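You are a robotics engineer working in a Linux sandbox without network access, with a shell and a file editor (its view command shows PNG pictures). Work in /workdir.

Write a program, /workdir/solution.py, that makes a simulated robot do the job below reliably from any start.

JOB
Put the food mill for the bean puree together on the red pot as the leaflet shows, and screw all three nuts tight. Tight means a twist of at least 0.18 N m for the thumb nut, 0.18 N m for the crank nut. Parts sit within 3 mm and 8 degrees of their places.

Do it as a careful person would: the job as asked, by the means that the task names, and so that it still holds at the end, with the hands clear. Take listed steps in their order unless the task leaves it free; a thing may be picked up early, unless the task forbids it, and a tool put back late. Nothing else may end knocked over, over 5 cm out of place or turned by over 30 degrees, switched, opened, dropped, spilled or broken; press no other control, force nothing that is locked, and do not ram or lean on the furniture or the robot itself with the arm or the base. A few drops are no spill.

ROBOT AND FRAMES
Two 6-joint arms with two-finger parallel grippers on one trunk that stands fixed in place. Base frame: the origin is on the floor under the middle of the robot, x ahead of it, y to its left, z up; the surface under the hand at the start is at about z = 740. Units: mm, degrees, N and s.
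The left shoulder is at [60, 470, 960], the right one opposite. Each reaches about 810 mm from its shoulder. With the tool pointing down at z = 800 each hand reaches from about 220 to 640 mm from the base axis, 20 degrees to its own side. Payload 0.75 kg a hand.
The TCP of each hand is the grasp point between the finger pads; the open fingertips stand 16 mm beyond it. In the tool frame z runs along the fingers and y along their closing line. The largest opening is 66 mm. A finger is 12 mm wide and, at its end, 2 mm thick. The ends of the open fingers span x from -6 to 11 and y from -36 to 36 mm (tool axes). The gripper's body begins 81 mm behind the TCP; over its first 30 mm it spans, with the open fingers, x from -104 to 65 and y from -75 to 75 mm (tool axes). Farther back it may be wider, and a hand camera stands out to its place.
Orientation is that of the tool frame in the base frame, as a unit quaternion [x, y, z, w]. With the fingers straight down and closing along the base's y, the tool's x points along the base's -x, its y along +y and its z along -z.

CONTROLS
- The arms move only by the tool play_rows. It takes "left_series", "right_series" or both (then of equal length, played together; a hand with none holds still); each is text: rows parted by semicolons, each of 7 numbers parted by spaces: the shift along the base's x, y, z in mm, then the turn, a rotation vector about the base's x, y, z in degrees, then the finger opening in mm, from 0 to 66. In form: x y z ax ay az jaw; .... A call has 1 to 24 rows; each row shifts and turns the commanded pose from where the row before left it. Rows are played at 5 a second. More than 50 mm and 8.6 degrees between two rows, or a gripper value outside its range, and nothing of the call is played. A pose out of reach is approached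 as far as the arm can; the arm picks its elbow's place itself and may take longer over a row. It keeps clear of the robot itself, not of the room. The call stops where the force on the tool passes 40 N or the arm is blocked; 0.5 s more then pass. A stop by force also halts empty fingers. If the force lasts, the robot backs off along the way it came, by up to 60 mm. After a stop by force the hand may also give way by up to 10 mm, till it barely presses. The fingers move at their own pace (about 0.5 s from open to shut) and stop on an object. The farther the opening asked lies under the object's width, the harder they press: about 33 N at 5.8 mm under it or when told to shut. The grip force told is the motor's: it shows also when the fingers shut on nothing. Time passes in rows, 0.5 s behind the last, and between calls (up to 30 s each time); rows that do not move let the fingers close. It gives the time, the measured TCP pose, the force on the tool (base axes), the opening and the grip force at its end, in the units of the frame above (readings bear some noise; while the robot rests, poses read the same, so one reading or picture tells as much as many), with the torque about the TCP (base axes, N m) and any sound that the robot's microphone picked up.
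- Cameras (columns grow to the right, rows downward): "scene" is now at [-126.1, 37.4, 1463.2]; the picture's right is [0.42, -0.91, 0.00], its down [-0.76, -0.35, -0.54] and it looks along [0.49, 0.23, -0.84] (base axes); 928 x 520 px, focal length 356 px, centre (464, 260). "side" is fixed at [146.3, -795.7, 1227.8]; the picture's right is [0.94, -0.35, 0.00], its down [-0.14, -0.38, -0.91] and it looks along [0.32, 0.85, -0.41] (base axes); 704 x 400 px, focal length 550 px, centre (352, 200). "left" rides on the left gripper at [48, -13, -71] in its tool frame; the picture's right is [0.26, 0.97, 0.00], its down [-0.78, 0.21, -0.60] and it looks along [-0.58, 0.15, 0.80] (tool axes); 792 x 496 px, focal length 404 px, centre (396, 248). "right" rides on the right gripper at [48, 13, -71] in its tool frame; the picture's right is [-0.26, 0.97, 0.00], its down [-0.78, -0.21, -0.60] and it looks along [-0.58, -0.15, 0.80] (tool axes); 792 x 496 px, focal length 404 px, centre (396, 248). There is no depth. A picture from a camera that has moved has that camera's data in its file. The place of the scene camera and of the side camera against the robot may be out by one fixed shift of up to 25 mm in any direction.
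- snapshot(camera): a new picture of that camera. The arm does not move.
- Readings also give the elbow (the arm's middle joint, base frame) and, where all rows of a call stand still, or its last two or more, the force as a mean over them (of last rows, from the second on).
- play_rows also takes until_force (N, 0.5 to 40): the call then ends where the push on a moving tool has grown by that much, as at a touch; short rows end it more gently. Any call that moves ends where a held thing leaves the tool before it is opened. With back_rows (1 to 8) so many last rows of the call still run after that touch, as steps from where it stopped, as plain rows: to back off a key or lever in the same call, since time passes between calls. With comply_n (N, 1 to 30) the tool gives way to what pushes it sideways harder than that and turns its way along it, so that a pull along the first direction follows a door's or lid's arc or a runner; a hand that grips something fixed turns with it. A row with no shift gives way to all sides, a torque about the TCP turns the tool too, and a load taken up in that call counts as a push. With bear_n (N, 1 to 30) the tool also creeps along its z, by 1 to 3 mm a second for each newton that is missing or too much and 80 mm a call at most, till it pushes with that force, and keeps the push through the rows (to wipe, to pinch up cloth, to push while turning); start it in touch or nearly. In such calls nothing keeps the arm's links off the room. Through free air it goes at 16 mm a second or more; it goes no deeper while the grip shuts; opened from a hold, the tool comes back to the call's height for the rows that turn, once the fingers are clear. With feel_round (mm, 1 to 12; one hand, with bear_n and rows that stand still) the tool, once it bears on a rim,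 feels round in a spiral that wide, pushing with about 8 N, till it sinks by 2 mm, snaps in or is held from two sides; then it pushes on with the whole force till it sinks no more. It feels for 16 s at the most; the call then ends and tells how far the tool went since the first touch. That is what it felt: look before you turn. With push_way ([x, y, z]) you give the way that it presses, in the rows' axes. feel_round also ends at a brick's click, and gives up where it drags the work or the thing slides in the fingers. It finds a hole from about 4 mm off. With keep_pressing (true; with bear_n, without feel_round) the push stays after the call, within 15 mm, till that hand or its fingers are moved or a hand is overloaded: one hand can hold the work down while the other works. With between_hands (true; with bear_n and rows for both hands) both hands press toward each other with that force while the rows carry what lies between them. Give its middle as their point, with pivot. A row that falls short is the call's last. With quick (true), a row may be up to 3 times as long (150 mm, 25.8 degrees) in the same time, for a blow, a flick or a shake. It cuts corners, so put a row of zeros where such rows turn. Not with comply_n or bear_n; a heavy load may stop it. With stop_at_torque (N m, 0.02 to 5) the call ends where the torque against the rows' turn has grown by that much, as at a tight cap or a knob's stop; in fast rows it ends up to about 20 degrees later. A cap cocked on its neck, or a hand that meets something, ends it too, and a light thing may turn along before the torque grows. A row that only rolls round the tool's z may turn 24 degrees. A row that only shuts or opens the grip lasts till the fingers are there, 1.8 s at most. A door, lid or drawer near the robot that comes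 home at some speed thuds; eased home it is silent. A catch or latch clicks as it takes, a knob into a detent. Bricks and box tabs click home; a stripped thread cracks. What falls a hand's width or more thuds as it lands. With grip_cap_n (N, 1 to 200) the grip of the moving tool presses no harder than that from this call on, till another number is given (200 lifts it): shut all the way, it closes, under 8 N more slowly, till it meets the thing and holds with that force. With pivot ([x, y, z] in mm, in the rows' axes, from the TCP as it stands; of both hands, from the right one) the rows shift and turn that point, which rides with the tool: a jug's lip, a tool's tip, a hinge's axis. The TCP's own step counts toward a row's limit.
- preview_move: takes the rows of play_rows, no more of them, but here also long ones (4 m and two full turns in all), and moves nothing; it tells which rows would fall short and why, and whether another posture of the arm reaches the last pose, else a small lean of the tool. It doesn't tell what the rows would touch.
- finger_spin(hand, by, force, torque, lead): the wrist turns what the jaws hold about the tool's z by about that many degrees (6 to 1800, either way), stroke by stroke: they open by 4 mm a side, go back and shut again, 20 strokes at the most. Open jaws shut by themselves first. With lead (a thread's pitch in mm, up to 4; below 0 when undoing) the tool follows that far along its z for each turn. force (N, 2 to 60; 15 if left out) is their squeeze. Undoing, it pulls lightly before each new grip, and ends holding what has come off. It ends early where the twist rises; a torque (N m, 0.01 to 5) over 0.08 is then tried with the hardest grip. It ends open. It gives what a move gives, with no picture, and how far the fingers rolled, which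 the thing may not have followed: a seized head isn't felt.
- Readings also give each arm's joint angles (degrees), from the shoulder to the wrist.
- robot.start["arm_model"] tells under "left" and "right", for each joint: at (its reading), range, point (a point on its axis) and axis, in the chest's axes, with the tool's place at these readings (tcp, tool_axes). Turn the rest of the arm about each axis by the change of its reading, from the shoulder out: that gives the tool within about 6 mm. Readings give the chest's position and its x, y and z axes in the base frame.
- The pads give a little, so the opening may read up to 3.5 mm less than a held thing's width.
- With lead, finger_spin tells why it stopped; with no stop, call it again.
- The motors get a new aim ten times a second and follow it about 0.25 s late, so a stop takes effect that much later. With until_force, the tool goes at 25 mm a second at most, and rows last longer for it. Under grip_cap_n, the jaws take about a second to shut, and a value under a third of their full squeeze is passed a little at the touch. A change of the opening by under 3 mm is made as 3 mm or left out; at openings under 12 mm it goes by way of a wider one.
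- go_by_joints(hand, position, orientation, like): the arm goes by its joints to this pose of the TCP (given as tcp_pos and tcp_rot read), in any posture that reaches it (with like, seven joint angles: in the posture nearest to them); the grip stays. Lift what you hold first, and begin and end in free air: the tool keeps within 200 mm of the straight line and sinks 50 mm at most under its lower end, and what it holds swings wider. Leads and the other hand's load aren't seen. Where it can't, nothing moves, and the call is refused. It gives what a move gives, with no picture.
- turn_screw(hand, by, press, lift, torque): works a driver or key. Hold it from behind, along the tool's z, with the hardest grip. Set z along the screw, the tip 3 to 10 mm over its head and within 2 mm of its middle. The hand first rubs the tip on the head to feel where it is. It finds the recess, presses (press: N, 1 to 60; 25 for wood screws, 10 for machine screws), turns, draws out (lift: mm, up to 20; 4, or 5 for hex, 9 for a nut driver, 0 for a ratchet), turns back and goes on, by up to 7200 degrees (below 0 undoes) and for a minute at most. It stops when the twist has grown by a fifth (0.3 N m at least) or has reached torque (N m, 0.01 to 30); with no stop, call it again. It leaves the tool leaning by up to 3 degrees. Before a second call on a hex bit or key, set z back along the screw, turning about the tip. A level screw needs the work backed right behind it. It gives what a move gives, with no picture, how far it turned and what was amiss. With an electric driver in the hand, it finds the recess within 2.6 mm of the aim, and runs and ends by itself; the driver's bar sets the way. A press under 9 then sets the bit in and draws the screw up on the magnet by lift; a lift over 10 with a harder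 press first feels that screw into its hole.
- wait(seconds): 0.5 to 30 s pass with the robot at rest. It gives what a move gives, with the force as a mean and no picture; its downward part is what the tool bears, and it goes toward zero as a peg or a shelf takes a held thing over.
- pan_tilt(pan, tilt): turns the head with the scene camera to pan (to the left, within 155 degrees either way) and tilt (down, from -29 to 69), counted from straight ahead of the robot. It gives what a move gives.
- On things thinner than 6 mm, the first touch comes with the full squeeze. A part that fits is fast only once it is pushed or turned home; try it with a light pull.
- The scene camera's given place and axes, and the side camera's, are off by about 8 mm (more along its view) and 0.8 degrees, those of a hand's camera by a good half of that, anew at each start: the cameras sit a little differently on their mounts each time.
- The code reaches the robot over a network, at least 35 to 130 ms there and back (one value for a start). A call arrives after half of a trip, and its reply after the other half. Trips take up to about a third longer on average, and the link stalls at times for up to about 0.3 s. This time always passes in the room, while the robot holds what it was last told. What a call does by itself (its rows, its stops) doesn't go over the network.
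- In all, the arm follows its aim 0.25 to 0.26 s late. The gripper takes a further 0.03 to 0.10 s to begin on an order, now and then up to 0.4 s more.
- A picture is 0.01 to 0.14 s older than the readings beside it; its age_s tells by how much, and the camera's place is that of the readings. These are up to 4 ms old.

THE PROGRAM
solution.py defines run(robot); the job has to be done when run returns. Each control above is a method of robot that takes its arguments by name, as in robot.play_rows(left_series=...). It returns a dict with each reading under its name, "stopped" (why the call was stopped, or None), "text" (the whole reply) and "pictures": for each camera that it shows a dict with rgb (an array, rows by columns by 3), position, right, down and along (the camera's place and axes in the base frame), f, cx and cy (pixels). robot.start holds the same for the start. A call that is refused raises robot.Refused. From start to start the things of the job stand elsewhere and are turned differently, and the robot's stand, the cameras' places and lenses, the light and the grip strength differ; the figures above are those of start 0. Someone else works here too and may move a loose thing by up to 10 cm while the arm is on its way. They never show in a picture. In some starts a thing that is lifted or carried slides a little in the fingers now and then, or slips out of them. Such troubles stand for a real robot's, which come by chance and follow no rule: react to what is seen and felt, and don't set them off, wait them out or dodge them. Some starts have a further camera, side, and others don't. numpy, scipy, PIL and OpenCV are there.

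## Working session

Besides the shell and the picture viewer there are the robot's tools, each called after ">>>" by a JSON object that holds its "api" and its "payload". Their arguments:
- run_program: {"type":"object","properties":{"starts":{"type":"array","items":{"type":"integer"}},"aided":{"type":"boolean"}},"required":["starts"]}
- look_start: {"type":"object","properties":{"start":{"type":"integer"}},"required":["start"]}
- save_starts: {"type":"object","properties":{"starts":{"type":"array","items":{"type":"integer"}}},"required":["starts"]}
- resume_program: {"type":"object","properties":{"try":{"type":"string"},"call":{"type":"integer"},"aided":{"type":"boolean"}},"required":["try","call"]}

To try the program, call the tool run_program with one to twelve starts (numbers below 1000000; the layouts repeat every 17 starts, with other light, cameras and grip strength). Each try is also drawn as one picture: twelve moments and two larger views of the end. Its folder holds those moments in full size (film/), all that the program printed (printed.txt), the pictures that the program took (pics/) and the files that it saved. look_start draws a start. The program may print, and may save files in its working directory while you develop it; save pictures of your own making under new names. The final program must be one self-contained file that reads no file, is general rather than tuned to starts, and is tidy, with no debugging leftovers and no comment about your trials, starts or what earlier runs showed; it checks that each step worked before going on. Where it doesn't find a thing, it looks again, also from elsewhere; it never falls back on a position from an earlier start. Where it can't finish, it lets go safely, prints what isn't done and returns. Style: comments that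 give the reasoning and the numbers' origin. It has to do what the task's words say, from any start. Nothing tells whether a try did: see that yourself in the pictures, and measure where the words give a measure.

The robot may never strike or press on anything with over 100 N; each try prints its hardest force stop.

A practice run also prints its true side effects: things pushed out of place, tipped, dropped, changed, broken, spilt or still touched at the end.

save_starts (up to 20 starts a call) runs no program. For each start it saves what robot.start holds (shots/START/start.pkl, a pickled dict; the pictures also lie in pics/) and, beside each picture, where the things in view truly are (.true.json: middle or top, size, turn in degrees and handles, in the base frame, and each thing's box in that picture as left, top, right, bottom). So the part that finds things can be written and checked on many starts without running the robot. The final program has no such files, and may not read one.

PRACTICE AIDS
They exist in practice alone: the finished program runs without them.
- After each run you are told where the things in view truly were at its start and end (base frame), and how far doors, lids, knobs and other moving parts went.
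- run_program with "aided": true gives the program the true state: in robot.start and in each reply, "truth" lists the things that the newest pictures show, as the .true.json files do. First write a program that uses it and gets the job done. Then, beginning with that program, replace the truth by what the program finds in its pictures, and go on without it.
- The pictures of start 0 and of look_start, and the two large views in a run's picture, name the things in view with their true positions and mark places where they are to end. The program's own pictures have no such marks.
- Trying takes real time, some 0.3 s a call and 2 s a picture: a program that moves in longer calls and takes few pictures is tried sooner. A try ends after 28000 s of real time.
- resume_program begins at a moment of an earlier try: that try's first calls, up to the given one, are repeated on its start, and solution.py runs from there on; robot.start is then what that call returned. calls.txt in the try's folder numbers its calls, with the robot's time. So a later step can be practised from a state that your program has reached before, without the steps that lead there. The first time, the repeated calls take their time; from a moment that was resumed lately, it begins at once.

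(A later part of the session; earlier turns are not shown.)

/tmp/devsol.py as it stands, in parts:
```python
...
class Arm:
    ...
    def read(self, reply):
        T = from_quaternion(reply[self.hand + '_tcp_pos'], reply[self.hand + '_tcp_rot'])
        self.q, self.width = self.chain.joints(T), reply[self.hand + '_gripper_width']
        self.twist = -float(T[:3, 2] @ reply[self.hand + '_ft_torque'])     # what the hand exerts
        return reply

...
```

```bash
cd /workdir && diff old/final_035.py solution.py; cp -r src old/src_039; cp solution.py old/final_039.py
```

```text
256,257c256,258
<     """A nut or the bush, fallen over by a quarter turn more than the form `righted`: on its side
<     with its top toward x, or upside down.
---
>     """A nut, the bush or the crank's knob, fallen over by a quarter turn more than the form
>     `righted`: on its side with its top toward x, or upside down. The crank's arm then stands on
>     its edge and points along y, to the given `side`.
264c265
<     def __init__(self, righted, period):
---
>     def __init__(self, righted, period, side=0):
271,273c272,278
<         super().__init__('fallen ' + proper.name, Moved(proper.shape, frame),
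<                          bodies if on_side else proper.bodies, period,
<                          [Grip((0, 0, 4), width, 0 if on_side else None)])
---
>         shape, own, grip = proper.shape, np.eye(4), Grip((0, 0, 4), width, 0 if on_side else None)
>         if side:                                # the arm's underside shows too
>             shape = crank_shape().frame(-14.1, 80.1, 12.1, 0)
>             own, grip = inv(upright((KNOB, 0, 0), 90 * side)), Grip((6, 0, 4), 25, 0)
>             bodies += [(-19, side * y, 0, 9, height) for y in range(-6, 76, 13)]
>         super().__init__('fallen ' + proper.name, Moved(shape, frame @ own),
>                          bodies if on_side else proper.bodies, period, [grip])
277,278c282,283
<             -UP * (heading(turn) @ (height, across, 0)) / 2)
<         self.proper, self.righted = proper, righted
---
>             -UP * (heading(turn) @ (height, across, 0)) / 2) @ own
>         self.proper, self.righted, self.side = proper, righted, side
429c434,435
< FALLEN = ON_SIDE + [Fallen(nut, 0) for nut in ON_SIDE[1:]]     # the bush has no top or bottom
---
> FALLEN_CRANKS = [Fallen(CRANK, 360, side) for side in (1, -1)]
> FALLEN = ON_SIDE + FALLEN_CRANKS + [Fallen(nut, 0) for nut in ON_SIDE[1:]]     # the bush has no top
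1099a1106,1108
> MARKS_OF_FALLEN.update({form: {'pale': [(-18.7, form.side * y, 24.6) for y in range(0, 75, 12)],
>                                'warm': [(x, 0, 25.6) for x in (0, 6, 12)]}
>                         for form in FALLEN_CRANKS})
1126c1135,1136
<     def __init__(self, world, view):
---
>     def __init__(self, world, view, before=None):
>         """`before` is an earlier picture from the same place."""
1142a1153
>         change = cv2.GaussianBlur(view.rgb.astype(np.float32) - (before or view).rgb, (0, 0), 0.8)
1145c1156,1157
<                    'calm': 1 - np.max(edges, axis=0)}
---
>                    'calm': 1 - np.max(edges, axis=0),
>                    'new': ramp(cv2.resize(abs(change).max(2), r.shape[::-1]), 8, 20)}   # grain: 3
1204c1216,1217
<         """How well the part's edges and colours agree at T, moved by each of the shifts."""
---
>         """How well the part's edges and colours agree at T, moved by each of the shifts. A lost
>         part may be half hidden, so it counts up to fourfold where the picture has changed."""
1211a1225,1226
>         marks = MARKS.get(part) or MARKS_OF_FALLEN[part]
>         new = self.mean(self.layer['new'], carried(T, np.vstack(list(marks.values()))), shifts)
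1213c1228
<                 * self.likeness(part, T, shifts, MARKS.get(part) or MARKS_OF_FALLEN[part]))
---
>                 * self.likeness(part, T, shifts, marks) * (1 + 3 * new))
1217c1232,1233
<         the area and near the `allowed` outline."""
---
>         the area and near the `allowed` outline. A fallen part has so many looks that something
>         beyond the table's edge would pass for it, so that has to lie well within."""
1231c1247
<         step, found = 5 if part is BAR else 12, []
---
>         step, margin, found = 5 if part is BAR else 12, 15 if part in FALLEN else -25, []
1235c1251
<                 allowed is None or cv2.pointPolygonTest(allowed, tuple(p), True) > -25)
---
>                 allowed is None or cv2.pointPolygonTest(allowed, tuple(p), True) > margin)
1384c1400,1401
<     return found
---
>     # Tilted by over 20 degrees toward a fallen crank's arm, a finger would meet that.
>     return [grasp for grasp in found if part not in FALLEN_CRANKS or grasp.G[0, 2] < .35]
1528a1546
>         self.complete_view = None               # the last head picture with no part missing
1559a1578,1589
>     def measure_fingers(self, arm, view):
>         """They tell where the camera sits. Their long edges also fit some mm off, where only the
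>         tips miss, so the first fit is begun from all over the range of the camera's mount."""
>         fingers, shape = self.fingers[arm.hand], finger_shape(arm.width)
>         seen, covariance = self.world.expect(view, fingers)
>         shifts = [(0, 0, 0)] if fingers.fits else [
>             (x, y, z) for x in (-4, 4) for y in (-4, 4) for z in range(-10, 11, 5)]
>         fit = max((fit_twice(view, shape, seen @ pose(shift), covariance) for shift in shifts),
>                   key=lambda fit: fit.support)
>         if fit.support > GOOD_FIT:
>             self.world.learn(fingers, fit)
> 
1562c1592
<         view, fingers = arm.look(), self.fingers[arm.hand]
---
>         view = arm.look()
1566,1569c1596,1597
<         if arm.width > 60 and len(fingers.fits) < 6:            # they tell where the camera sits
<             fit = fit_twice(view, finger_shape(arm.width), *self.world.expect(view, fingers))
<             if fit.support > GOOD_FIT:
<                 self.world.learn(fingers, fit)
---
>         if arm.width > 60 and len(self.fingers[arm.hand].fits) < 6:
>             self.measure_fingers(arm, view)
1650,1651c1678,1679
<     def finder(self, view, without=None):
<         finder = Finder(self.world, view)
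---
>     def finder(self, view, without=None, before=None):
>         finder = Finder(self.world, view, before)
1711c1739
<     def find_missing(self, view):
---
>     def find_missing(self, view, before=None):
1714c1742
<         finder = self.finder(view)
---
>         finder = self.finder(view, before=before)
1734c1762,1764
<         self.find_missing(view)
---
>         self.find_missing(view, self.complete_view)
>         if not self.missing():
>             self.complete_view = view
2310c2340,2342
<             if cost < 20 and can_take(room, UPRIGHT, part, there):
---
>             if (cost < 20 and room.gap_round(part, there) > 10
>                     and self.on_table(bodies_at(part, there))
>                     and can_take(room, UPRIGHT, part, there)):
2330a2363,2364
>         # If it was thought to lie in the mill, the fingers have shown that it doesn't.
>         self.standing = [thing for thing in self.standing if thing.rise == 0 or thing in self.mill]
2349a2384,2385
>     offered = None              # how many parts the mill had when one was last brought over it
> 
2379a2416
>         self.offered = len(self.mill)
2697a2735,2745
>     def expect_on_seat(self, part):
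>         """A part that was brought over the mill and is nowhere on the table may have dropped on
>         to its seat. But a bare seat has edges much like the part's, so it isn't admitted by
>         sight: the fingers have to find it there, and lay it anew."""
>         if self.offered != len(self.mill) or part not in self.missing():
>             return None
>         self.sweep()
>         if part not in self.missing():
>             return None
>         return self.stand(part, self.on_carrier(part, self.next_seat(part)), SEATED, None)
> 
2703,2704d2750
<         if self.mill and part in self.missing():               # it may have slipped on to its seat
<             self.stand(part, self.on_carrier(part, self.next_seat(part)), SEATED, None)
2708c2754
<         elif part is BOWL:                      # someone may have moved the empty pot
---
>         elif not self.expect_on_seat(part) and part is BOWL:   # the empty pot may have been moved
```

```bash
cd /workdir && sed -n 1,80p solution.py; cat src/n_job.py
```

```text
"""Puts the food mill together on the red pot and screws its three nuts tight.

The leaflet's order is: pot, mill bowl (handles across the pot's), sieve disc, paddle, spacer bush,
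bridge bar, two thumb nuts, crank (along the bar) and crank nut.

The arms are soft, and their readings are out by more than the parts' play. So the program fits
models of the parts to the edges in each picture, and solves for the parts' poses and the robot's
own errors together. Each part is looked at from close by before it is taken, measured in the
fingers together with its seat, and seen lying on that seat before the next one is fetched.

Only the left hand can stand upright over the pot, so it does all the fitting. The right hand brings
far parts nearer, and holds the crank while the crank nut is turned. After a mishap the hands let
go, the program looks at how things stand, and the step is tried again.
"""
import copy
import functools

import cv2
import numpy as np

RAD = np.pi / 180
UP = np.array([0., 0., 1.])


# ----------------------------------------------------------------------------------------
# Geometry. Poses are 4x4 matrices in mm; a small change of pose is a 6-vector (mm, degrees).
# ----------------------------------------------------------------------------------------

def norm(v):
    return float(np.linalg.norm(v))


def wrap(angle, period=360.):
    return (angle + period / 2) % period - period / 2


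def bearing(v):
    return float(np.degrees(np.arctan2(v[1], v[0])))


def heading(angle):
    return np.array([np.cos(angle * RAD), np.sin(angle * RAD), 0.])


def circle(radius, z, count=8):
    return np.array([radius * heading(360 * i / count) + z * UP for i in range(count)])


def ramp(value, zero_at, one_at):
    return np.clip((value - zero_at) / (one_at - zero_at), 0, 1)


def pose(place=(0, 0, 0), turn=(0, 0, 0)):
    """The pose at `place`, turned by the rotation vector `turn`."""
    T = np.eye(4)
    T[:3, :3] = cv2.Rodrigues(np.asarray(turn, float) * RAD)[0]
    T[:3, 3] = place
    return T


def upright(place, yaw=0.):
    return pose(place, (0, 0, yaw))


def inv(T):
    out = np.eye(4)
    out[:3, :3] = T[:3, :3].T
    out[:3, 3] = -T[:3, :3].T @ T[:3, 3]
    return out


def rotvec(R):
    """Rotation vector of a rotation matrix, exact also for tiny angles."""
    axis = np.array([R[2, 1] - R[1, 2], R[0, 2] - R[2, 0], R[1, 0] - R[0, 1]]) / 2
    sine, cosine = norm(axis), (np.trace(R) - 1) / 2
    if cosine < -0.9:
        return cv2.Rodrigues(np.ascontiguousarray(R))[0].ravel() / RAD
    return axis / max(sine, 1e-12) * np.arctan2(sine, cosine) / RAD




# ----------------------------------------------------------------------------------------
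# The job.
# ----------------------------------------------------------------------------------------

LEAFLET_ORDER = (POT, BOWL, SIEVE, PADDLE, BUSH, BAR, THUMB_NUT, THUMB_NUT, CRANK, CRANK_NUT)
MOST_TRIES = 6                                  # for one step


class Job(Screwing):
    finished = False

    def done(self):
        """How many of the leaflet's steps are done."""
        return sum(thing.part not in ON_THREAD or thing in self.tight for thing in self.mill)

    def true_up(self):
        """Screwing has shifted the parts within their play. It has also left the paddle 7.3
        degrees behind the crank, which is shared out between them. The second round checks."""
        for leeway in (1., 1.5):
            self.square_bowl(2 * leeway)
            self.square_crank(3.65, 2 * leeway)
            self.centre_bowl(leeway)
        self.finished = True

    def do_step(self, part):
        if self.done() == len(LEAFLET_ORDER):
            self.true_up()
        elif part is POT or work_cost(self.world, self.mill[0].T, -10) == np.inf:
            self.place_pot()
        elif part is THUMB_NUT:
            self.screw_thumb_nut()
        elif part is CRANK_NUT:
            self.screw_crank_nut()
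        else:
            if part is CRANK:
                self.square_bowl(3.)
            self.put_on(part)

    def free_hands(self):
        """Put back what is still held, and bring both hands clear of everything."""
        for arm in (self.left, self.right):
            arm.take_over(arm.play([np.zeros(6)] * 2))
            if self.held[arm.hand] and arm.width > 1.5:
                self.rise(arm)
                self.set_down(arm, self.taken_from, by_sight=False)
            self.held[arm.hand] = None
            if arm is self.right and self.fork is not None:
                self.release_crank()
            self.withdraw(arm, arm.jaw or arm.width + 18)
            self.park(arm)

    def expect_on_seat(self, part):
        """A part that was brought over the mill and is nowhere on the table may have dropped on
        to its seat. But a bare seat has edges much like the part's, so it isn't admitted by
        sight: the fingers have to find it there, and lay it anew."""
        if self.offered != len(self.mill) or part not in self.missing():
            return None
        self.sweep()
        if part not in self.missing():
            return None
        return self.stand(part, self.on_carrier(part, self.next_seat(part)), SEATED, None)

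    def take_stock(self, part):
        """After a mishap with this part, find out how things stand now."""
        if len(self.mill) > self.done() and self.turned < THREAD / 3:
            self.mill.pop()                     # the nut has to show that it is on its thread
        self.survey()
        in_mill = [thing for thing in self.loose(part) if thing.rise is None]
        if in_mill:
            self.admit(in_mill[0])
        elif not self.expect_on_seat(part) and part is BOWL:   # the empty pot may have been moved
            self.mill = []
        elif self.mill:
            self.view_mill()

    def work(self):
        """Do step after step; after a mishap, take stock and try again."""
        mishaps, upset = [], False
        while not self.finished and mishaps.count(self.done()) < MOST_TRIES:
            step = self.done()
            part = LEAFLET_ORDER[min(step, len(LEAFLET_ORDER) - 1)]
            try:
                if upset:
                    self.free_hands()
                    self.take_stock(part)
                else:
                    self.do_step(part)
                upset = False
                checkpoint(self, '%d_%d' % (self.done() + self.finished, len(mishaps)))
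            except (Trouble, self.robot.Refused) as trouble:
                note('TROUBLE', trouble)
                print('Trouble with the %s: %s.' % (part.name, trouble))
                mishaps.append(step)
                self.suspects |= {part, *(held.part.proper for held in self.held.values() if held)}
                upset = True


def run(robot):
    job = Job(robot)
    job.work()
    try:
        job.free_hands()
    except (Trouble, robot.Refused) as trouble:
        print('The hands may not be clear: %s.' % trouble)
    if job.finished:
        print('The mill is together, and its three nuts are tight.')
    else:
        undone = [part.name for part in LEAFLET_ORDER[job.done():]]
        print('Not done: %s.' % ', '.join(undone + ['setting crank and bowl square']))
```

>>> {"api": "run_program", "payload": {"starts": [96,97,98,99,100,101,102,103,104,105,106,107], "aided": false}}

```text
start 96: the program ran to its end; ended at 1618 s after 849 calls; force stops 0; side effects: none; picture: runs/039_start96/film.png
truly, at the start (base frame, mm): enamel pot middle [551.0, 195.0, 782.0], turned -86.0 degrees; mill bowl middle [561.0, 525.0, 790.0], turned 66.0 degrees; sieve disc middle [508.0, -265.0, 749.0], turned -77.0 degrees; mill paddle middle [495.0, -16.0, 792.0], turned -24.0 degrees; spacer bush middle [326.0, 217.0, 761.0], turned 105.0 degrees; bridge bar middle [332.0, 397.0, 745.0], turned 84.0 degrees; crank middle [368.0, -85.0, 763.0], turned 100.0 degrees; thumb nut middle [358.0, -204.0, 749.0], turned 92.0 degrees; thumb nut middle [387.0, 41.0, 749.0], turned -108.0 degrees; crank nut middle [537.0, -142.0, 751.0], turned -121.0 degrees
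truly, at the end (base frame, mm): enamel pot middle [496.0, 218.0, 782.0], turned -108.0 degrees; mill bowl middle [497.0, 217.0, 817.0], turned 71.0 degrees; sieve disc middle [497.0, 216.0, 779.0], turned 83.0 degrees; mill paddle middle [496.0, 216.0, 825.0], turned -112.0 degrees; spacer bush middle [496.0, 215.0, 824.0], turned 71.0 degrees; bridge bar middle [497.0, 216.0, 850.0], turned -109.0 degrees; crank middle [488.0, 184.0, 879.0], turned -105.0 degrees; thumb nut middle [460.0, 110.0, 864.0], turned -107.0 degrees; thumb nut middle [533.0, 324.0, 864.0], turned -98.0 degrees; crank nut middle [496.0, 216.0, 876.0], turned -2.0 degrees; rice pan middle [412.0, -564.0, 761.0], turned -90.0 degrees; pan rack middle [430.0, -754.0, 796.0], turned -90.0 degrees; bean pan middle [610.0, -548.0, 761.0], turned -90.0 degrees
The mill is together, and its three nuts are tight.

start 97: the program ran to its end; ended at 1627 s after 831 calls; force stops 0; side effects: none; picture: runs/039_start97/film.png
truly, at the start (base frame, mm): enamel pot middle [532.0, 190.0, 782.0], turned -88.0 degrees; mill bowl middle [512.0, 520.0, 790.0], turned -86.0 degrees; sieve disc middle [468.0, -153.0, 749.0], turned 38.0 degrees; mill paddle middle [448.0, 6.0, 792.0], turned 85.0 degrees; spacer bush middle [332.0, -174.0, 761.0], turned -100.0 degrees; bridge bar middle [312.0, 445.0, 745.0], turned -91.0 degrees; crank middle [276.0, 249.0, 763.0], turned 132.0 degrees; thumb nut middle [358.0, 112.0, 749.0], turned 158.0 degrees; thumb nut middle [333.0, -5.0, 749.0], turned 74.0 degrees; crank nut middle [642.0, -33.0, 751.0], turned 100.0 degrees
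truly, at the end (base frame, mm): enamel pot middle [468.0, 199.0, 782.0], turned -113.0 degrees; mill bowl middle [469.0, 199.0, 817.0], turned -113.0 degrees; sieve disc middle [469.0, 198.0, 779.0], turned -30.0 degrees; mill paddle middle [468.0, 197.0, 825.0], turned -116.0 degrees; spacer bush middle [468.0, 197.0, 824.0], turned -66.0 degrees; bridge bar middle [469.0, 198.0, 850.0], turned -113.0 degrees; crank middle [458.0, 166.0, 879.0], turned -109.0 degrees; thumb nut middle [513.0, 303.0, 864.0], turned 121.0 degrees; thumb nut middle [424.0, 95.0, 864.0], turned 168.0 degrees; crank nut middle [468.0, 197.0, 876.0], turned -166.0 degrees; rice pan middle [362.0, -564.0, 761.0], turned -90.0 degrees; pan rack middle [380.0, -754.0, 796.0], turned -90.0 degrees; bean pan middle [560.0, -548.0, 761.0], turned -90.0 degrees; small inner pot middle [610.0, -754.0, 810.0], turned -90.0 degrees
The mill is together, and its three nuts are tight.

start 98: the program ran to its end; ended at 1627 s after 878 calls; force stops 0; side effects: none; picture: runs/039_start98/film.png
truly, at the start (base frame, mm): enamel pot middle [538.0, 220.0, 782.0], turned -88.0 degrees; mill bowl middle [569.0, 507.0, 790.0], turned 91.0 degrees; sieve disc middle [578.0, -158.0, 749.0], turned -115.0 degrees; mill paddle middle [571.0, 17.0, 792.0], turned 47.0 degrees; spacer bush middle [327.0, -48.0, 761.0], turned 63.0 degrees; bridge bar middle [340.0, 543.0, 745.0], turned -99.0 degrees; crank middle [336.0, 101.0, 763.0], turned 168.0 degrees; thumb nut middle [354.0, 168.0, 749.0], turned 105.0 degrees; thumb nut middle [343.0, -212.0, 749.0], turned -142.0 degrees; crank nut middle [442.0, -157.0, 751.0], turned 138.0 degrees
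truly, at the end (base frame, mm): enamel pot middle [479.0, 195.0, 782.0], turned -113.0 degrees; mill bowl middle [478.0, 196.0, 817.0], turned 69.0 degrees; sieve disc middle [479.0, 195.0, 779.0], turned 30.0 degrees; mill paddle middle [479.0, 194.0, 825.0], turned -114.0 degrees; spacer bush middle [479.0, 195.0, 824.0], turned 84.0 degrees; bridge bar middle [479.0, 195.0, 850.0], turned 69.0 degrees; crank middle [469.0, 162.0, 879.0], turned -107.0 degrees; thumb nut middle [519.0, 301.0, 864.0], turned -66.0 degrees; thumb nut middle [438.0, 90.0, 864.0], turned 33.0 degrees; crank nut middle [479.0, 194.0, 876.0], turned 28.0 degrees; rice pan middle [412.0, -514.0, 761.0], turned -90.0 degrees; pan rack middle [430.0, -704.0, 796.0], turned -90.0 degrees; bean pan middle [610.0, -498.0, 761.0], turned -90.0 degrees; small inner pot middle [660.0, -704.0, 810.0], turned -90.0 degrees
The mill is together, and its three nuts are tight.

start 99: the program ran to its end; ended at 1568 s after 824 calls; force stops 0; side effects: none; picture: runs/039_start99/film.png
truly, at the start (base frame, mm): enamel pot middle [517.0, 263.0, 782.0], turned -84.0 degrees; mill bowl middle [480.0, 583.0, 790.0], turned 94.0 degrees; sieve disc middle [310.0, -152.0, 749.0], turned 47.0 degrees; mill paddle middle [588.0, 33.0, 792.0], turned -122.0 degrees; spacer bush middle [340.0, 36.0, 761.0], turned -169.0 degrees; bridge bar middle [316.0, 405.0, 745.0], turned -91.0 degrees; crank middle [320.0, 96.0, 763.0], turned 10.0 degrees; thumb nut middle [538.0, -137.0, 749.0], turned 4.0 degrees; thumb nut middle [429.0, 67.0, 749.0], turned -176.0 degrees; crank nut middle [379.0, -24.0, 751.0], turned -124.0 degrees
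truly, at the end (base frame, mm): enamel pot middle [450.0, 222.0, 782.0], turned -80.0 degrees; mill bowl middle [450.0, 223.0, 817.0], turned 100.0 degrees; sieve disc middle [451.0, 222.0, 779.0], turned 90.0 degrees; mill paddle middle [451.0, 222.0, 825.0], turned -85.0 degrees; spacer bush middle [451.0, 222.0, 824.0], turned -149.0 degrees; bridge bar middle [450.0, 222.0, 850.0], turned 100.0 degrees; crank middle [458.0, 189.0, 879.0], turned -78.0 degrees; thumb nut middle [470.0, 111.0, 864.0], turned -143.0 degrees; thumb nut middle [431.0, 334.0, 864.0], turned 89.0 degrees; crank nut middle [451.0, 222.0, 876.0], turned -47.0 degrees; rice pan middle [362.0, -514.0, 761.0], turned -90.0 degrees; pan rack middle [380.0, -704.0, 796.0], turned -90.0 degrees; bean pan middle [560.0, -498.0, 761.0], turned -90.0 degrees; small inner pot middle [610.0, -704.0, 810.0], turned -90.0 degrees
The mill is together, and its three nuts are tight.

start 100: the program ran to its end; ended at 1664 s after 897 calls; force stops 0; side effects: none; picture: runs/039_start100/film.png
truly, at the start (base frame, mm): enamel pot middle [525.0, 84.0, 782.0], turned -83.0 degrees; mill bowl middle [505.0, 410.0, 790.0], turned -96.0 degrees; sieve disc middle [575.0, -320.0, 749.0], turned -166.0 degrees; mill paddle middle [525.0, -123.0, 792.0], turned -28.0 degrees; spacer bush middle [370.0, -115.0, 761.0], turned 26.0 degrees; bridge bar middle [311.0, 361.0, 745.0], turned -89.0 degrees; crank middle [330.0, 65.0, 763.0], turned -43.0 degrees; thumb nut middle [376.0, -278.0, 749.0], turned -47.0 degrees; thumb nut middle [322.0, -378.0, 749.0], turned 74.0 degrees; crank nut middle [400.0, -185.0, 751.0], turned -2.0 degrees
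truly, at the end (base frame, mm): enamel pot middle [423.0, 163.0, 782.0], turned -98.0 degrees; mill bowl middle [423.0, 164.0, 817.0], turned -98.0 degrees; sieve disc middle [423.0, 163.0, 779.0], turned -32.0 degrees; mill paddle middle [422.0, 162.0, 825.0], turned -102.0 degrees; spacer bush middle [423.0, 162.0, 824.0], turned 33.0 degrees; bridge bar middle [422.0, 163.0, 850.0], turned 82.0 degrees; crank middle [420.0, 129.0, 879.0], turned -95.0 degrees; thumb nut middle [439.0, 276.0, 864.0], turned -6.0 degrees; thumb nut middle [408.0, 52.0, 864.0], turned -109.0 degrees; crank nut middle [423.0, 162.0, 876.0], turned 150.0 degrees; rice pan middle [362.0, -664.0, 761.0], turned -90.0 degrees; bean pan middle [560.0, -648.0, 761.0], turned -90.0 degrees; pan rack middle [380.0, -854.0, 796.0], turned -90.0 degrees
The mill is together, and its three nuts are tight.

start 101: the program ran to its end; ended at 1727 s after 879 calls; force stops 0; side effects: none; picture: runs/039_start101/film.png
truly, at the start (base frame, mm): enamel pot middle [430.0, 199.0, 782.0], turned 88.0 degrees; mill bowl middle [578.0, 581.0, 790.0], turned -7.0 degrees; sieve disc middle [672.0, -244.0, 749.0], turned 166.0 degrees; mill paddle middle [433.0, -212.0, 792.0], turned 74.0 degrees; spacer bush middle [396.0, 69.0, 761.0], turned -153.0 degrees; bridge bar middle [438.0, 405.0, 745.0], turned -169.0 degrees; crank middle [400.0, -58.0, 763.0], turned 79.0 degrees; thumb nut middle [344.0, 52.0, 749.0], turned 39.0 degrees; thumb nut middle [269.0, -24.0, 749.0], turned 105.0 degrees; crank nut middle [314.0, -84.0, 751.0], turned -155.0 degrees
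truly, at the end (base frame, mm): enamel pot middle [430.0, 199.0, 782.0], turned 88.0 degrees; mill bowl middle [430.0, 200.0, 817.0], turned -93.0 degrees; sieve disc middle [430.0, 199.0, 779.0], turned -168.0 degrees; mill paddle middle [430.0, 199.0, 825.0], turned -97.0 degrees; spacer bush middle [431.0, 200.0, 824.0], turned 123.0 degrees; bridge bar middle [430.0, 200.0, 850.0], turned -93.0 degrees; crank middle [430.0, 166.0, 879.0], turned -90.0 degrees; thumb nut middle [436.0, 313.0, 864.0], turned 3.0 degrees; thumb nut middle [424.0, 87.0, 864.0], turned 177.0 degrees; crank nut middle [430.0, 200.0, 876.0], turned -100.0 degrees; rice pan middle [362.0, -564.0, 761.0], turned -90.0 degrees; pan rack middle [380.0, -754.0, 796.0], turned -90.0 degrees; bean pan middle [560.0, -548.0, 761.0], turned -90.0 degrees; small inner pot middle [610.0, -754.0, 810.0], turned -90.0 degrees
The mill is together, and its three nuts are tight.

start 102: the program ran to its end; ended at 1697 s after 825 calls; force stops 0; side effects: none; picture: runs/039_start102/film.png
truly, at the start (base frame, mm): enamel pot middle [450.0, 134.0, 782.0], turned -87.0 degrees; mill bowl middle [434.0, 474.0, 790.0], turned -88.0 degrees; sieve disc middle [629.0, -232.0, 749.0], turned 69.0 degrees; mill paddle middle [357.0, -111.0, 792.0], turned 3.0 degrees; spacer bush middle [266.0, 57.0, 761.0], turned -135.0 degrees; bridge bar middle [231.0, 336.0, 745.0], turned -96.0 degrees; crank middle [347.0, -234.0, 763.0], turned -164.0 degrees; thumb nut middle [276.0, 127.0, 749.0], turned -32.0 degrees; thumb nut middle [259.0, -61.0, 749.0], turned 122.0 degrees; crank nut middle [463.0, -113.0, 751.0], turned -59.0 degrees; leaflet middle [739.0, 77.0, 873.0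], turned -92.0 degrees
truly, at the end (base frame, mm): enamel pot middle [458.0, 166.0, 782.0], turned -109.0 degrees; mill bowl middle [457.0, 167.0, 817.0], turned -109.0 degrees; sieve disc middle [457.0, 168.0, 779.0], turned -132.0 degrees; mill paddle middle [456.0, 167.0, 825.0], turned -112.0 degrees; spacer bush middle [457.0, 167.0, 824.0], turned -24.0 degrees; bridge bar middle [457.0, 167.0, 850.0], turned -109.0 degrees; crank middle [448.0, 135.0, 879.0], turned -105.0 degrees; thumb nut middle [494.0, 274.0, 864.0], turned 115.0 degrees; thumb nut middle [421.0, 60.0, 864.0], turned -17.0 degrees; crank nut middle [457.0, 167.0, 876.0], turned -161.0 degrees; rice pan middle [312.0, -614.0, 761.0], turned -90.0 degrees; bean pan middle [510.0, -598.0, 761.0], turned -90.0 degrees; pan rack middle [330.0, -804.0, 796.0], turned -90.0 degrees; small inner pot middle [560.0, -804.0, 810.0], turned -90.0 degrees
The mill is together, and its three nuts are tight.

start 103: the program ran to its end; ended at 1682 s after 873 calls; force stops 0; side effects: none; picture: runs/039_start103/film.png
truly, at the start (base frame, mm): enamel pot middle [386.0, 275.0, 782.0], turned -92.0 degrees; mill bowl middle [500.0, 660.0, 790.0], turned -94.0 degrees; sieve disc middle [647.0, -141.0, 749.0], turned -116.0 degrees; mill paddle middle [380.0, 93.0, 792.0], turned -81.0 degrees; spacer bush middle [418.0, -7.0, 761.0], turned 57.0 degrees; bridge bar middle [298.0, 515.0, 745.0], turned 57.0 degrees; crank middle [242.0, 109.0, 763.0], turned 97.0 degrees; thumb nut middle [256.0, 3.0, 749.0], turned 168.0 degrees; thumb nut middle [404.0, -86.0, 749.0], turned -4.0 degrees; crank nut middle [524.0, -145.0, 751.0], turned -169.0 degrees; leaflet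 middle [693.0, 178.0, 873.0], turned -80.0 degrees; rice pan middle [312.0, -464.0, 761.0], turned -90.0 degrees
truly, at the end (base frame, mm): enamel pot middle [384.0, 224.0, 782.0], turned -89.0 degrees; mill bowl middle [384.0, 225.0, 817.0], turned -89.0 degrees; sieve disc middle [385.0, 225.0, 779.0], turned -25.0 degrees; mill paddle middle [385.0, 225.0, 825.0], turned -93.0 degrees; spacer bush middle [385.0, 225.0, 824.0], turned 35.0 degrees; bridge bar middle [384.0, 226.0, 850.0], turned -90.0 degrees; crank middle [387.0, 191.0, 879.0], turned -86.0 degrees; thumb nut middle [383.0, 338.0, 864.0], turned 63.0 degrees; thumb nut middle [385.0, 112.0, 864.0], turned 135.0 degrees; crank nut middle [385.0, 225.0, 876.0], turned -159.0 degrees; rice pan middle [312.0, -464.0, 761.0], turned -90.0 degrees; pan rack middle [330.0, -654.0, 796.0], turned -90.0 degrees; bean pan middle [510.0, -448.0, 761.0], turned -90.0 degrees; small inner pot middle [560.0, -654.0, 810.0], turned -90.0 degrees
Trouble with the pot: the left arm was stopped: stopped in row 7 (left hand): the held thing left the tool; the commanded pose is now the measured one.
Trouble with the sieve disc: the right arm was stopped: stopped in row 7 (right hand): the held thing left the tool; the commanded pose is now the measured one.
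Trouble with the sieve disc: the right arm was stopped: stopped in row 9 (right hand): the held thing left the tool; the commanded pose is now the measured one.
The mill is together, and its three nuts are tight.

start 104: the program ran to its end; ended at 1898 s after 978 calls; force stops 0; side effects: none; picture: runs/039_start104/film.png
truly, at the start (base frame, mm): enamel pot middle [491.0, 64.0, 782.0], turned -89.0 degrees; mill bowl middle [542.0, 361.0, 790.0], turned -92.0 degrees; sieve disc middle [427.0, -387.0, 749.0], turned 148.0 degrees; mill paddle middle [556.0, -179.0, 792.0], turned -172.0 degrees; spacer bush middle [435.0, -149.0, 761.0], turned 113.0 degrees; bridge bar middle [392.0, 315.0, 745.0], turned -93.0 degrees; crank middle [298.0, 151.0, 763.0], turned 171.0 degrees; thumb nut middle [312.0, -47.0, 749.0], turned 158.0 degrees; thumb nut middle [286.0, -106.0, 749.0], turned -38.0 degrees; crank nut middle [368.0, -134.0, 751.0], turned 102.0 degrees
truly, at the end (base frame, mm): enamel pot middle [383.0, 159.0, 782.0], turned -88.0 degrees; mill bowl middle [383.0, 160.0, 817.0], turned -87.0 degrees; sieve disc middle [382.0, 160.0, 779.0], turned -168.0 degrees; mill paddle middle [382.0, 160.0, 825.0], turned -92.0 degrees; spacer bush middle [382.0, 159.0, 824.0], turned 72.0 degrees; bridge bar middle [383.0, 161.0, 850.0], turned 94.0 degrees; crank middle [385.0, 127.0, 879.0], turned -85.0 degrees; thumb nut middle [376.0, 273.0, 864.0], turned 102.0 degrees; thumb nut middle [390.0, 47.0, 864.0], turned 112.0 degrees; crank nut middle [382.0, 160.0, 876.0], turned -174.0 degrees; rice pan middle [362.0, -664.0, 761.0], turned -90.0 degrees; bean pan middle [560.0, -648.0, 761.0], turned -90.0 degrees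; pan rack middle [380.0, -854.0, 796.0], turned -90.0 degrees
Trouble with the sieve disc: the right arm was stopped: stopped in row 9 (right hand): the held thing left the tool; the commanded pose is now the measured one.
The mill is together, and its three nuts are tight.

start 105: the program ran to its end; ended at 1038 s after 354 calls; force stops 0; side effects: none; picture: runs/039_start105/film.png
truly, at the start (base frame, mm): enamel pot middle [519.0, 189.0, 782.0], turned -84.0 degrees; mill bowl middle [535.0, 492.0, 790.0], turned 85.0 degrees; sieve disc middle [594.0, -218.0, 749.0], turned 172.0 degrees; mill paddle middle [561.0, -39.0, 792.0], turned -124.0 degrees; spacer bush middle [351.0, -222.0, 761.0], turned 14.0 degrees; bridge bar middle [333.0, 455.0, 745.0], turned 89.0 degrees; crank middle [312.0, 162.0, 763.0], turned -108.0 degrees; thumb nut middle [368.0, -73.0, 749.0], turned 4.0 degrees; thumb nut middle [425.0, -224.0, 749.0], turned -80.0 degrees; crank nut middle [449.0, -60.0, 751.0], turned 164.0 degrees; leaflet middle [773.0, 109.0, 873.0], turned -88.0 degrees
truly, at the end (base frame, mm): enamel pot middle [485.0, 205.0, 782.0], turned -107.0 degrees; mill bowl middle [484.0, 206.0, 817.0], turned 73.0 degrees; sieve disc middle [485.0, 206.0, 779.0], turned -113.0 degrees; mill paddle middle [747.0, 563.0, 766.0], turned -13.0 degrees; spacer bush middle [351.0, -222.0, 761.0], turned 14.0 degrees; bridge bar middle [333.0, 455.0, 745.0], turned 89.0 degrees; crank middle [312.0, 162.0, 763.0], turned -108.0 degrees; thumb nut middle [368.0, -73.0, 749.0], turned 4.0 degrees; thumb nut middle [425.0, -224.0, 749.0], turned -80.0 degrees; crank nut middle [449.0, -60.0, 751.0], turned 164.0 degrees; rice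 pan middle [362.0, -564.0, 761.0], turned -90.0 degrees; pan rack middle [380.0, -754.0, 796.0], turned -90.0 degrees; bean pan middle [560.0, -548.0, 761.0], turned -90.0 degrees; small inner pot middle [610.0, -754.0, 810.0], turned -90.0 degrees
Trouble with the mill bowl: the left arm was stopped: stopped in row 10 (left hand): the held thing left the tool; the commanded pose is now the measured one.
Trouble with the paddle: the left arm was stopped: stopped in row 11 (left hand): the held thing left the tool; the commanded pose is now the measured one.
Trouble with the paddle: the paddle is not found standing on the table.
Trouble with the paddle: the paddle is not found standing on the table.
Trouble with the paddle: the paddle is not found standing on the table.
Trouble with the paddle: the paddle is not found standing on the table.
Trouble with the paddle: the paddle is not found standing on the table.
Not done: paddle, spacer bush, bridge bar, thumb nut, thumb nut, crank, crank nut, setting crank and bowl square.

start 106: the program ran to its end; ended at 1713 s after 919 calls; force stops 0; side effects: none; picture: runs/039_start106/film.png
truly, at the start (base frame, mm): enamel pot middle [555.0, 130.0, 782.0], turned -87.0 degrees; mill bowl middle [601.0, 411.0, 790.0], turned 92.0 degrees; sieve disc middle [649.0, -291.0, 749.0], turned -25.0 degrees; mill paddle middle [624.0, -76.0, 792.0], turned -44.0 degrees; spacer bush middle [323.0, -215.0, 761.0], turned 157.0 degrees; bridge bar middle [390.0, 415.0, 745.0], turned -54.0 degrees; crank middle [383.0, 137.0, 763.0], turned -81.0 degrees; thumb nut middle [525.0, -267.0, 749.0], turned 120.0 degrees; thumb nut middle [346.0, -282.0, 749.0], turned -120.0 degrees; crank nut middle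 [500.0, -116.0, 751.0], turned -126.0 degrees
truly, at the end (base frame, mm): enamel pot middle [388.0, 166.0, 782.0], turned -88.0 degrees; mill bowl middle [388.0, 167.0, 817.0], turned 94.0 degrees; sieve disc middle [389.0, 167.0, 779.0], turned 41.0 degrees; mill paddle middle [388.0, 166.0, 825.0], turned -91.0 degrees; spacer bush middle [389.0, 166.0, 824.0], turned 138.0 degrees; bridge bar middle [388.0, 167.0, 850.0], turned 94.0 degrees; crank middle [392.0, 133.0, 879.0], turned -84.0 degrees; thumb nut middle [395.0, 54.0, 864.0], turned -145.0 degrees; thumb nut middle [380.0, 280.0, 864.0], turned 140.0 degrees; crank nut middle [388.0, 166.0, 876.0], turned 19.0 degrees; rice pan middle [412.0, -614.0, 761.0], turned -90.0 degrees; pan rack middle [430.0, -804.0, 796.0], turned -90.0 degrees; bean pan middle [610.0, -598.0, 761.0], turned -90.0 degrees
The mill is together, and its three nuts are tight.

start 107: the program ran to its end; ended at 1950 s after 1026 calls; force stops 0; side effects: none; picture: runs/039_start107/film.png
truly, at the start (base frame, mm): enamel pot middle [516.0, 2.0, 782.0], turned -108.0 degrees; mill bowl middle [652.0, 342.0, 790.0], turned -9.0 degrees; sieve disc middle [584.0, -314.0, 749.0], turned -107.0 degrees; mill paddle middle [329.0, -381.0, 792.0], turned -99.0 degrees; spacer bush middle [313.0, -159.0, 761.0], turned 113.0 degrees; bridge bar middle [371.0, 286.0, 745.0], turned -96.0 degrees; crank middle [267.0, 50.0, 763.0], turned 119.0 degrees; thumb nut middle [426.0, -349.0, 749.0], turned 111.0 degrees; thumb nut middle [319.0, -237.0, 749.0], turned -37.0 degrees; crank nut middle [440.0, -172.0, 751.0], turned -50.0 degrees
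truly, at the end (base frame, mm): enamel pot middle [436.0, 170.0, 782.0], turned -110.0 degrees; mill bowl middle [436.0, 171.0, 817.0], turned -110.0 degrees; sieve disc middle [435.0, 171.0, 779.0], turned -123.0 degrees; mill paddle middle [434.0, 170.0, 825.0], turned -112.0 degrees; spacer bush middle [435.0, 171.0, 824.0], turned 107.0 degrees; bridge bar middle [436.0, 171.0, 850.0], turned -110.0 degrees; crank middle [426.0, 138.0, 879.0], turned -105.0 degrees; thumb nut middle [399.0, 64.0, 864.0], turned -45.0 degrees; thumb nut middle [474.0, 277.0, 864.0], turned -40.0 degrees; crank nut middle [435.0, 170.0, 876.0], turned -120.0 degrees; rice pan middle [362.0, -764.0, 761.0], turned -90.0 degrees; bean pan middle [560.0, -748.0, 761.0], turned -90.0 degrees
Trouble with the paddle: the left arm was stopped: stopped in row 11 (left hand): the held thing left the tool; the commanded pose is now the measured one.
Trouble with the bridge bar: the bridge bar is not seen lying on its seat.
The mill is together, and its three nuts are tight.
```

```bash
cd /workdir && ls runs/039_start105 && ls runs/039_start105/pics | tail -60 | head -30; grep -n "left the tool" runs/039_start10*/calls.txt | cut -c1-250
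```

```text
calls.txt
film
film.png
pics
printed.txt
solution.py
323_scene.json
323_scene.png
325_left.json
325_left.png
327_scene.json
327_scene.png
329_left.json
329_left.png
331_left.json
331_left.png
333_left.json
333_left.png
335_left.json
335_left.png
337_left.json
337_left.png
340_left.json
340_left.png
343_right.json
343_right.png
345_right.json
345_right.png
347_right.json
347_right.png
349_right.json
349_right.png
351_right.json
351_right.png
354_right.json
354_right.png
```

View /workdir/runs/039_start105/film.png

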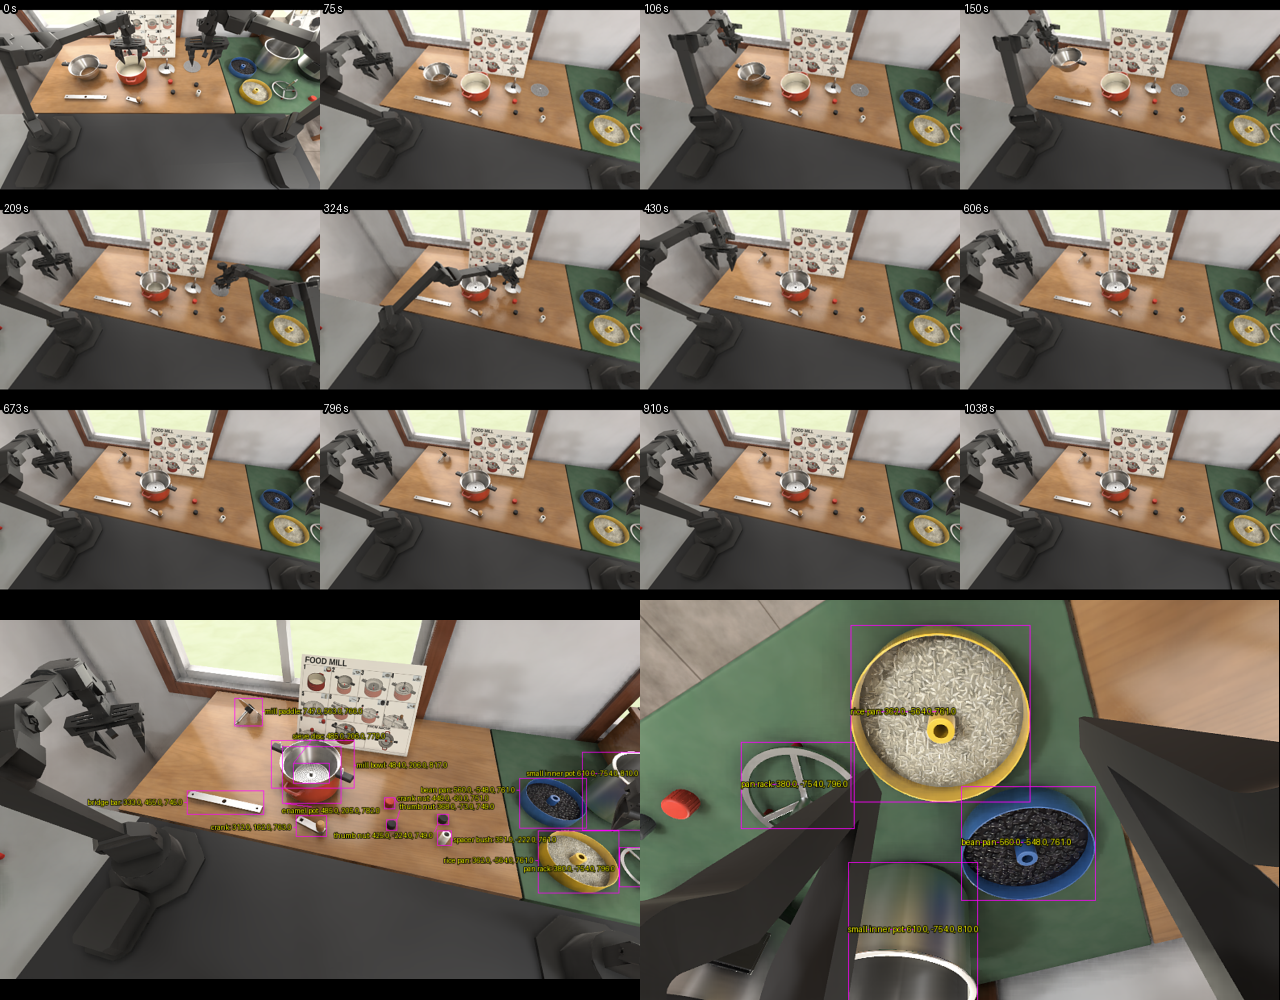

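View /workdir/runs/039_start107/film.png

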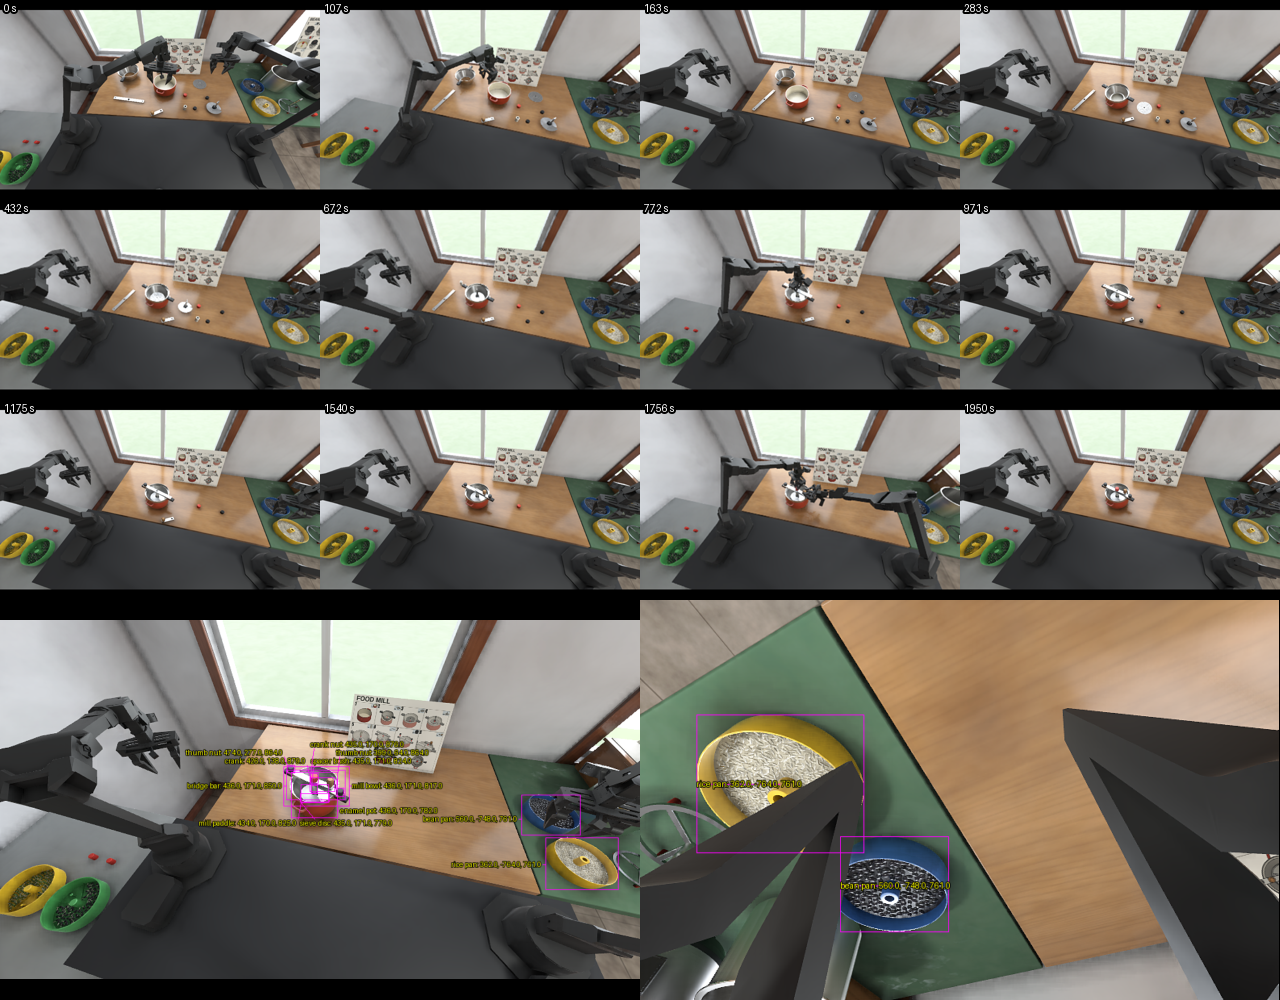

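```bash
cd /workdir && head -c 1500 runs/039_start105/calls.txt; echo; python - <<'E'
import re
L=open('runs/039_start105/calls.txt').read().splitlines()
for l in L[150:215]: print(l[:230])
E
```

```text
1 4.7 s play_rows
2 8.4 s play_rows
3 9.7 s pan_tilt
4 9.8 s snapshot
5 34.0 s play_rows
6 34.1 s snapshot
7 46.3 s play_rows
8 48.1 s play_rows
9 48.1 s snapshot
10 50.5 s play_rows
11 52.5 s play_rows
12 52.6 s snapshot
13 54.5 s play_rows
14 55.5 s play_rows
15 60.9 s play_rows
16 63.3 s play_rows
17 65.3 s play_rows
18 67.3 s play_rows
19 68.1 s play_rows
20 69.1 s play_rows
21 70.9 s play_rows
22 74.9 s play_rows
23 75.0 s snapshot
24 79.5 s play_rows
25 79.5 s snapshot
26 85.2 s play_rows
27 85.2 s snapshot
28 88.5 s play_rows
29 88.7 s snapshot
30 92.9 s play_rows
31 94.5 s play_rows
32 94.6 s snapshot
33 97.1 s play_rows
34 99.1 s play_rows
35 99.2 s snapshot
36 101.3 s play_rows
37 102.8 s play_rows
38 105.9 s play_rows
39 106.9 s play_rows
40 107.9 s play_rows
41 111.3 s play_rows
42 112.3 s play_rows
43 113.1 s play_rows
44 113.2 s snapshot
45 117.5 s snapshot
46 121.8 s play_rows
47 121.9 s snapshot
48 127.4 s play_rows
49 127.5 s snapshot
50 131.1 s play_rows
51 131.2 s snapshot
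52 134.7 s play_rows
53 136.3 s play_rows
54 136.3 s snapshot
55 138.4 s play_rows
56 140.5 s play_rows
57 140.6 s snapshot
58 142.7 s play_rows
59 144.3 s play_rows
60 145.8 s play_rows
61 147.3 s play_rows
62 150.1 s play_rows
63 150.2 s snapshot
64 151.7 s play_rows
65 155.9 s play_rows
66 155.9 s snapshot
67 159.1 s play_rows
68 159.2 s snapshot
69 161.0 s play_rows
70 163.8 s play_rows
71 164.0 s snapshot
72 165.8 s play_rows
73 167.4 s play_rows
74 169.2 s play_rows
75 171.6 s play_
151 331.5 s play_rows
152 332.5 s play_rows
153 335.5 s play_rows
154 335.6 s snapshot
155 340.9 s play_rows
156 343.8 s play_rows
157 343.8 s snapshot
158 346.1 s play_rows
159 348.7 s play_rows
160 349.7 s play_rows
161 351.7 s play_rows
162 356.9 s play_rows
163 357.0 s snapshot
164 361.6 s play_rows
165 361.6 s snapshot
166 366.9 s play_rows
167 368.9 s play_rows
168 369.0 s snapshot
169 371.5 s play_rows
170 373.4 s play_rows
171 373.5 s snapshot
172 375.6 s play_rows
173 376.6 s play_rows
174 379.7 s play_rows
175 380.7 s play_rows
176 381.7 s play_rows
177 385.7 s play_rows
178 386.7 s play_rows
179 387.4 s play_rows
180 387.5 s snapshot
181 399.0 s play_rows
182 399.1 s snapshot
183 405.0 s play_rows
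184 405.1 s snapshot
185 415.6 s play_rows
186 415.7 s snapshot
187 423.1 s play_rows
188 423.2 s snapshot
189 430.4 s play_rows
190 430.5 s snapshot
191 437.9 s play_rows
192 438.0 s snapshot
193 445.7 s play_rows
194 445.8 s snapshot
195 453.5 s play_rows
196 453.6 s snapshot
197 463.3 s play_rows
198 466.9 s play_rows
199 467.0 s snapshot
200 473.8 s play_rows
201 473.9 s snapshot
202 481.7 s play_rows
203 481.8 s snapshot
204 490.2 s play_rows
205 490.3 s snapshot
206 498.4 s play_rows
207 498.5 s snapshot
208 507.0 s play_rows
209 507.1 s snapshot
210 516.5 s play_rows
211 517.5 s play_rows
212 518.3 s play_rows
213 519.3 s play_rows
214 520.1 s play_rows
215 520.1 s snapshot
```

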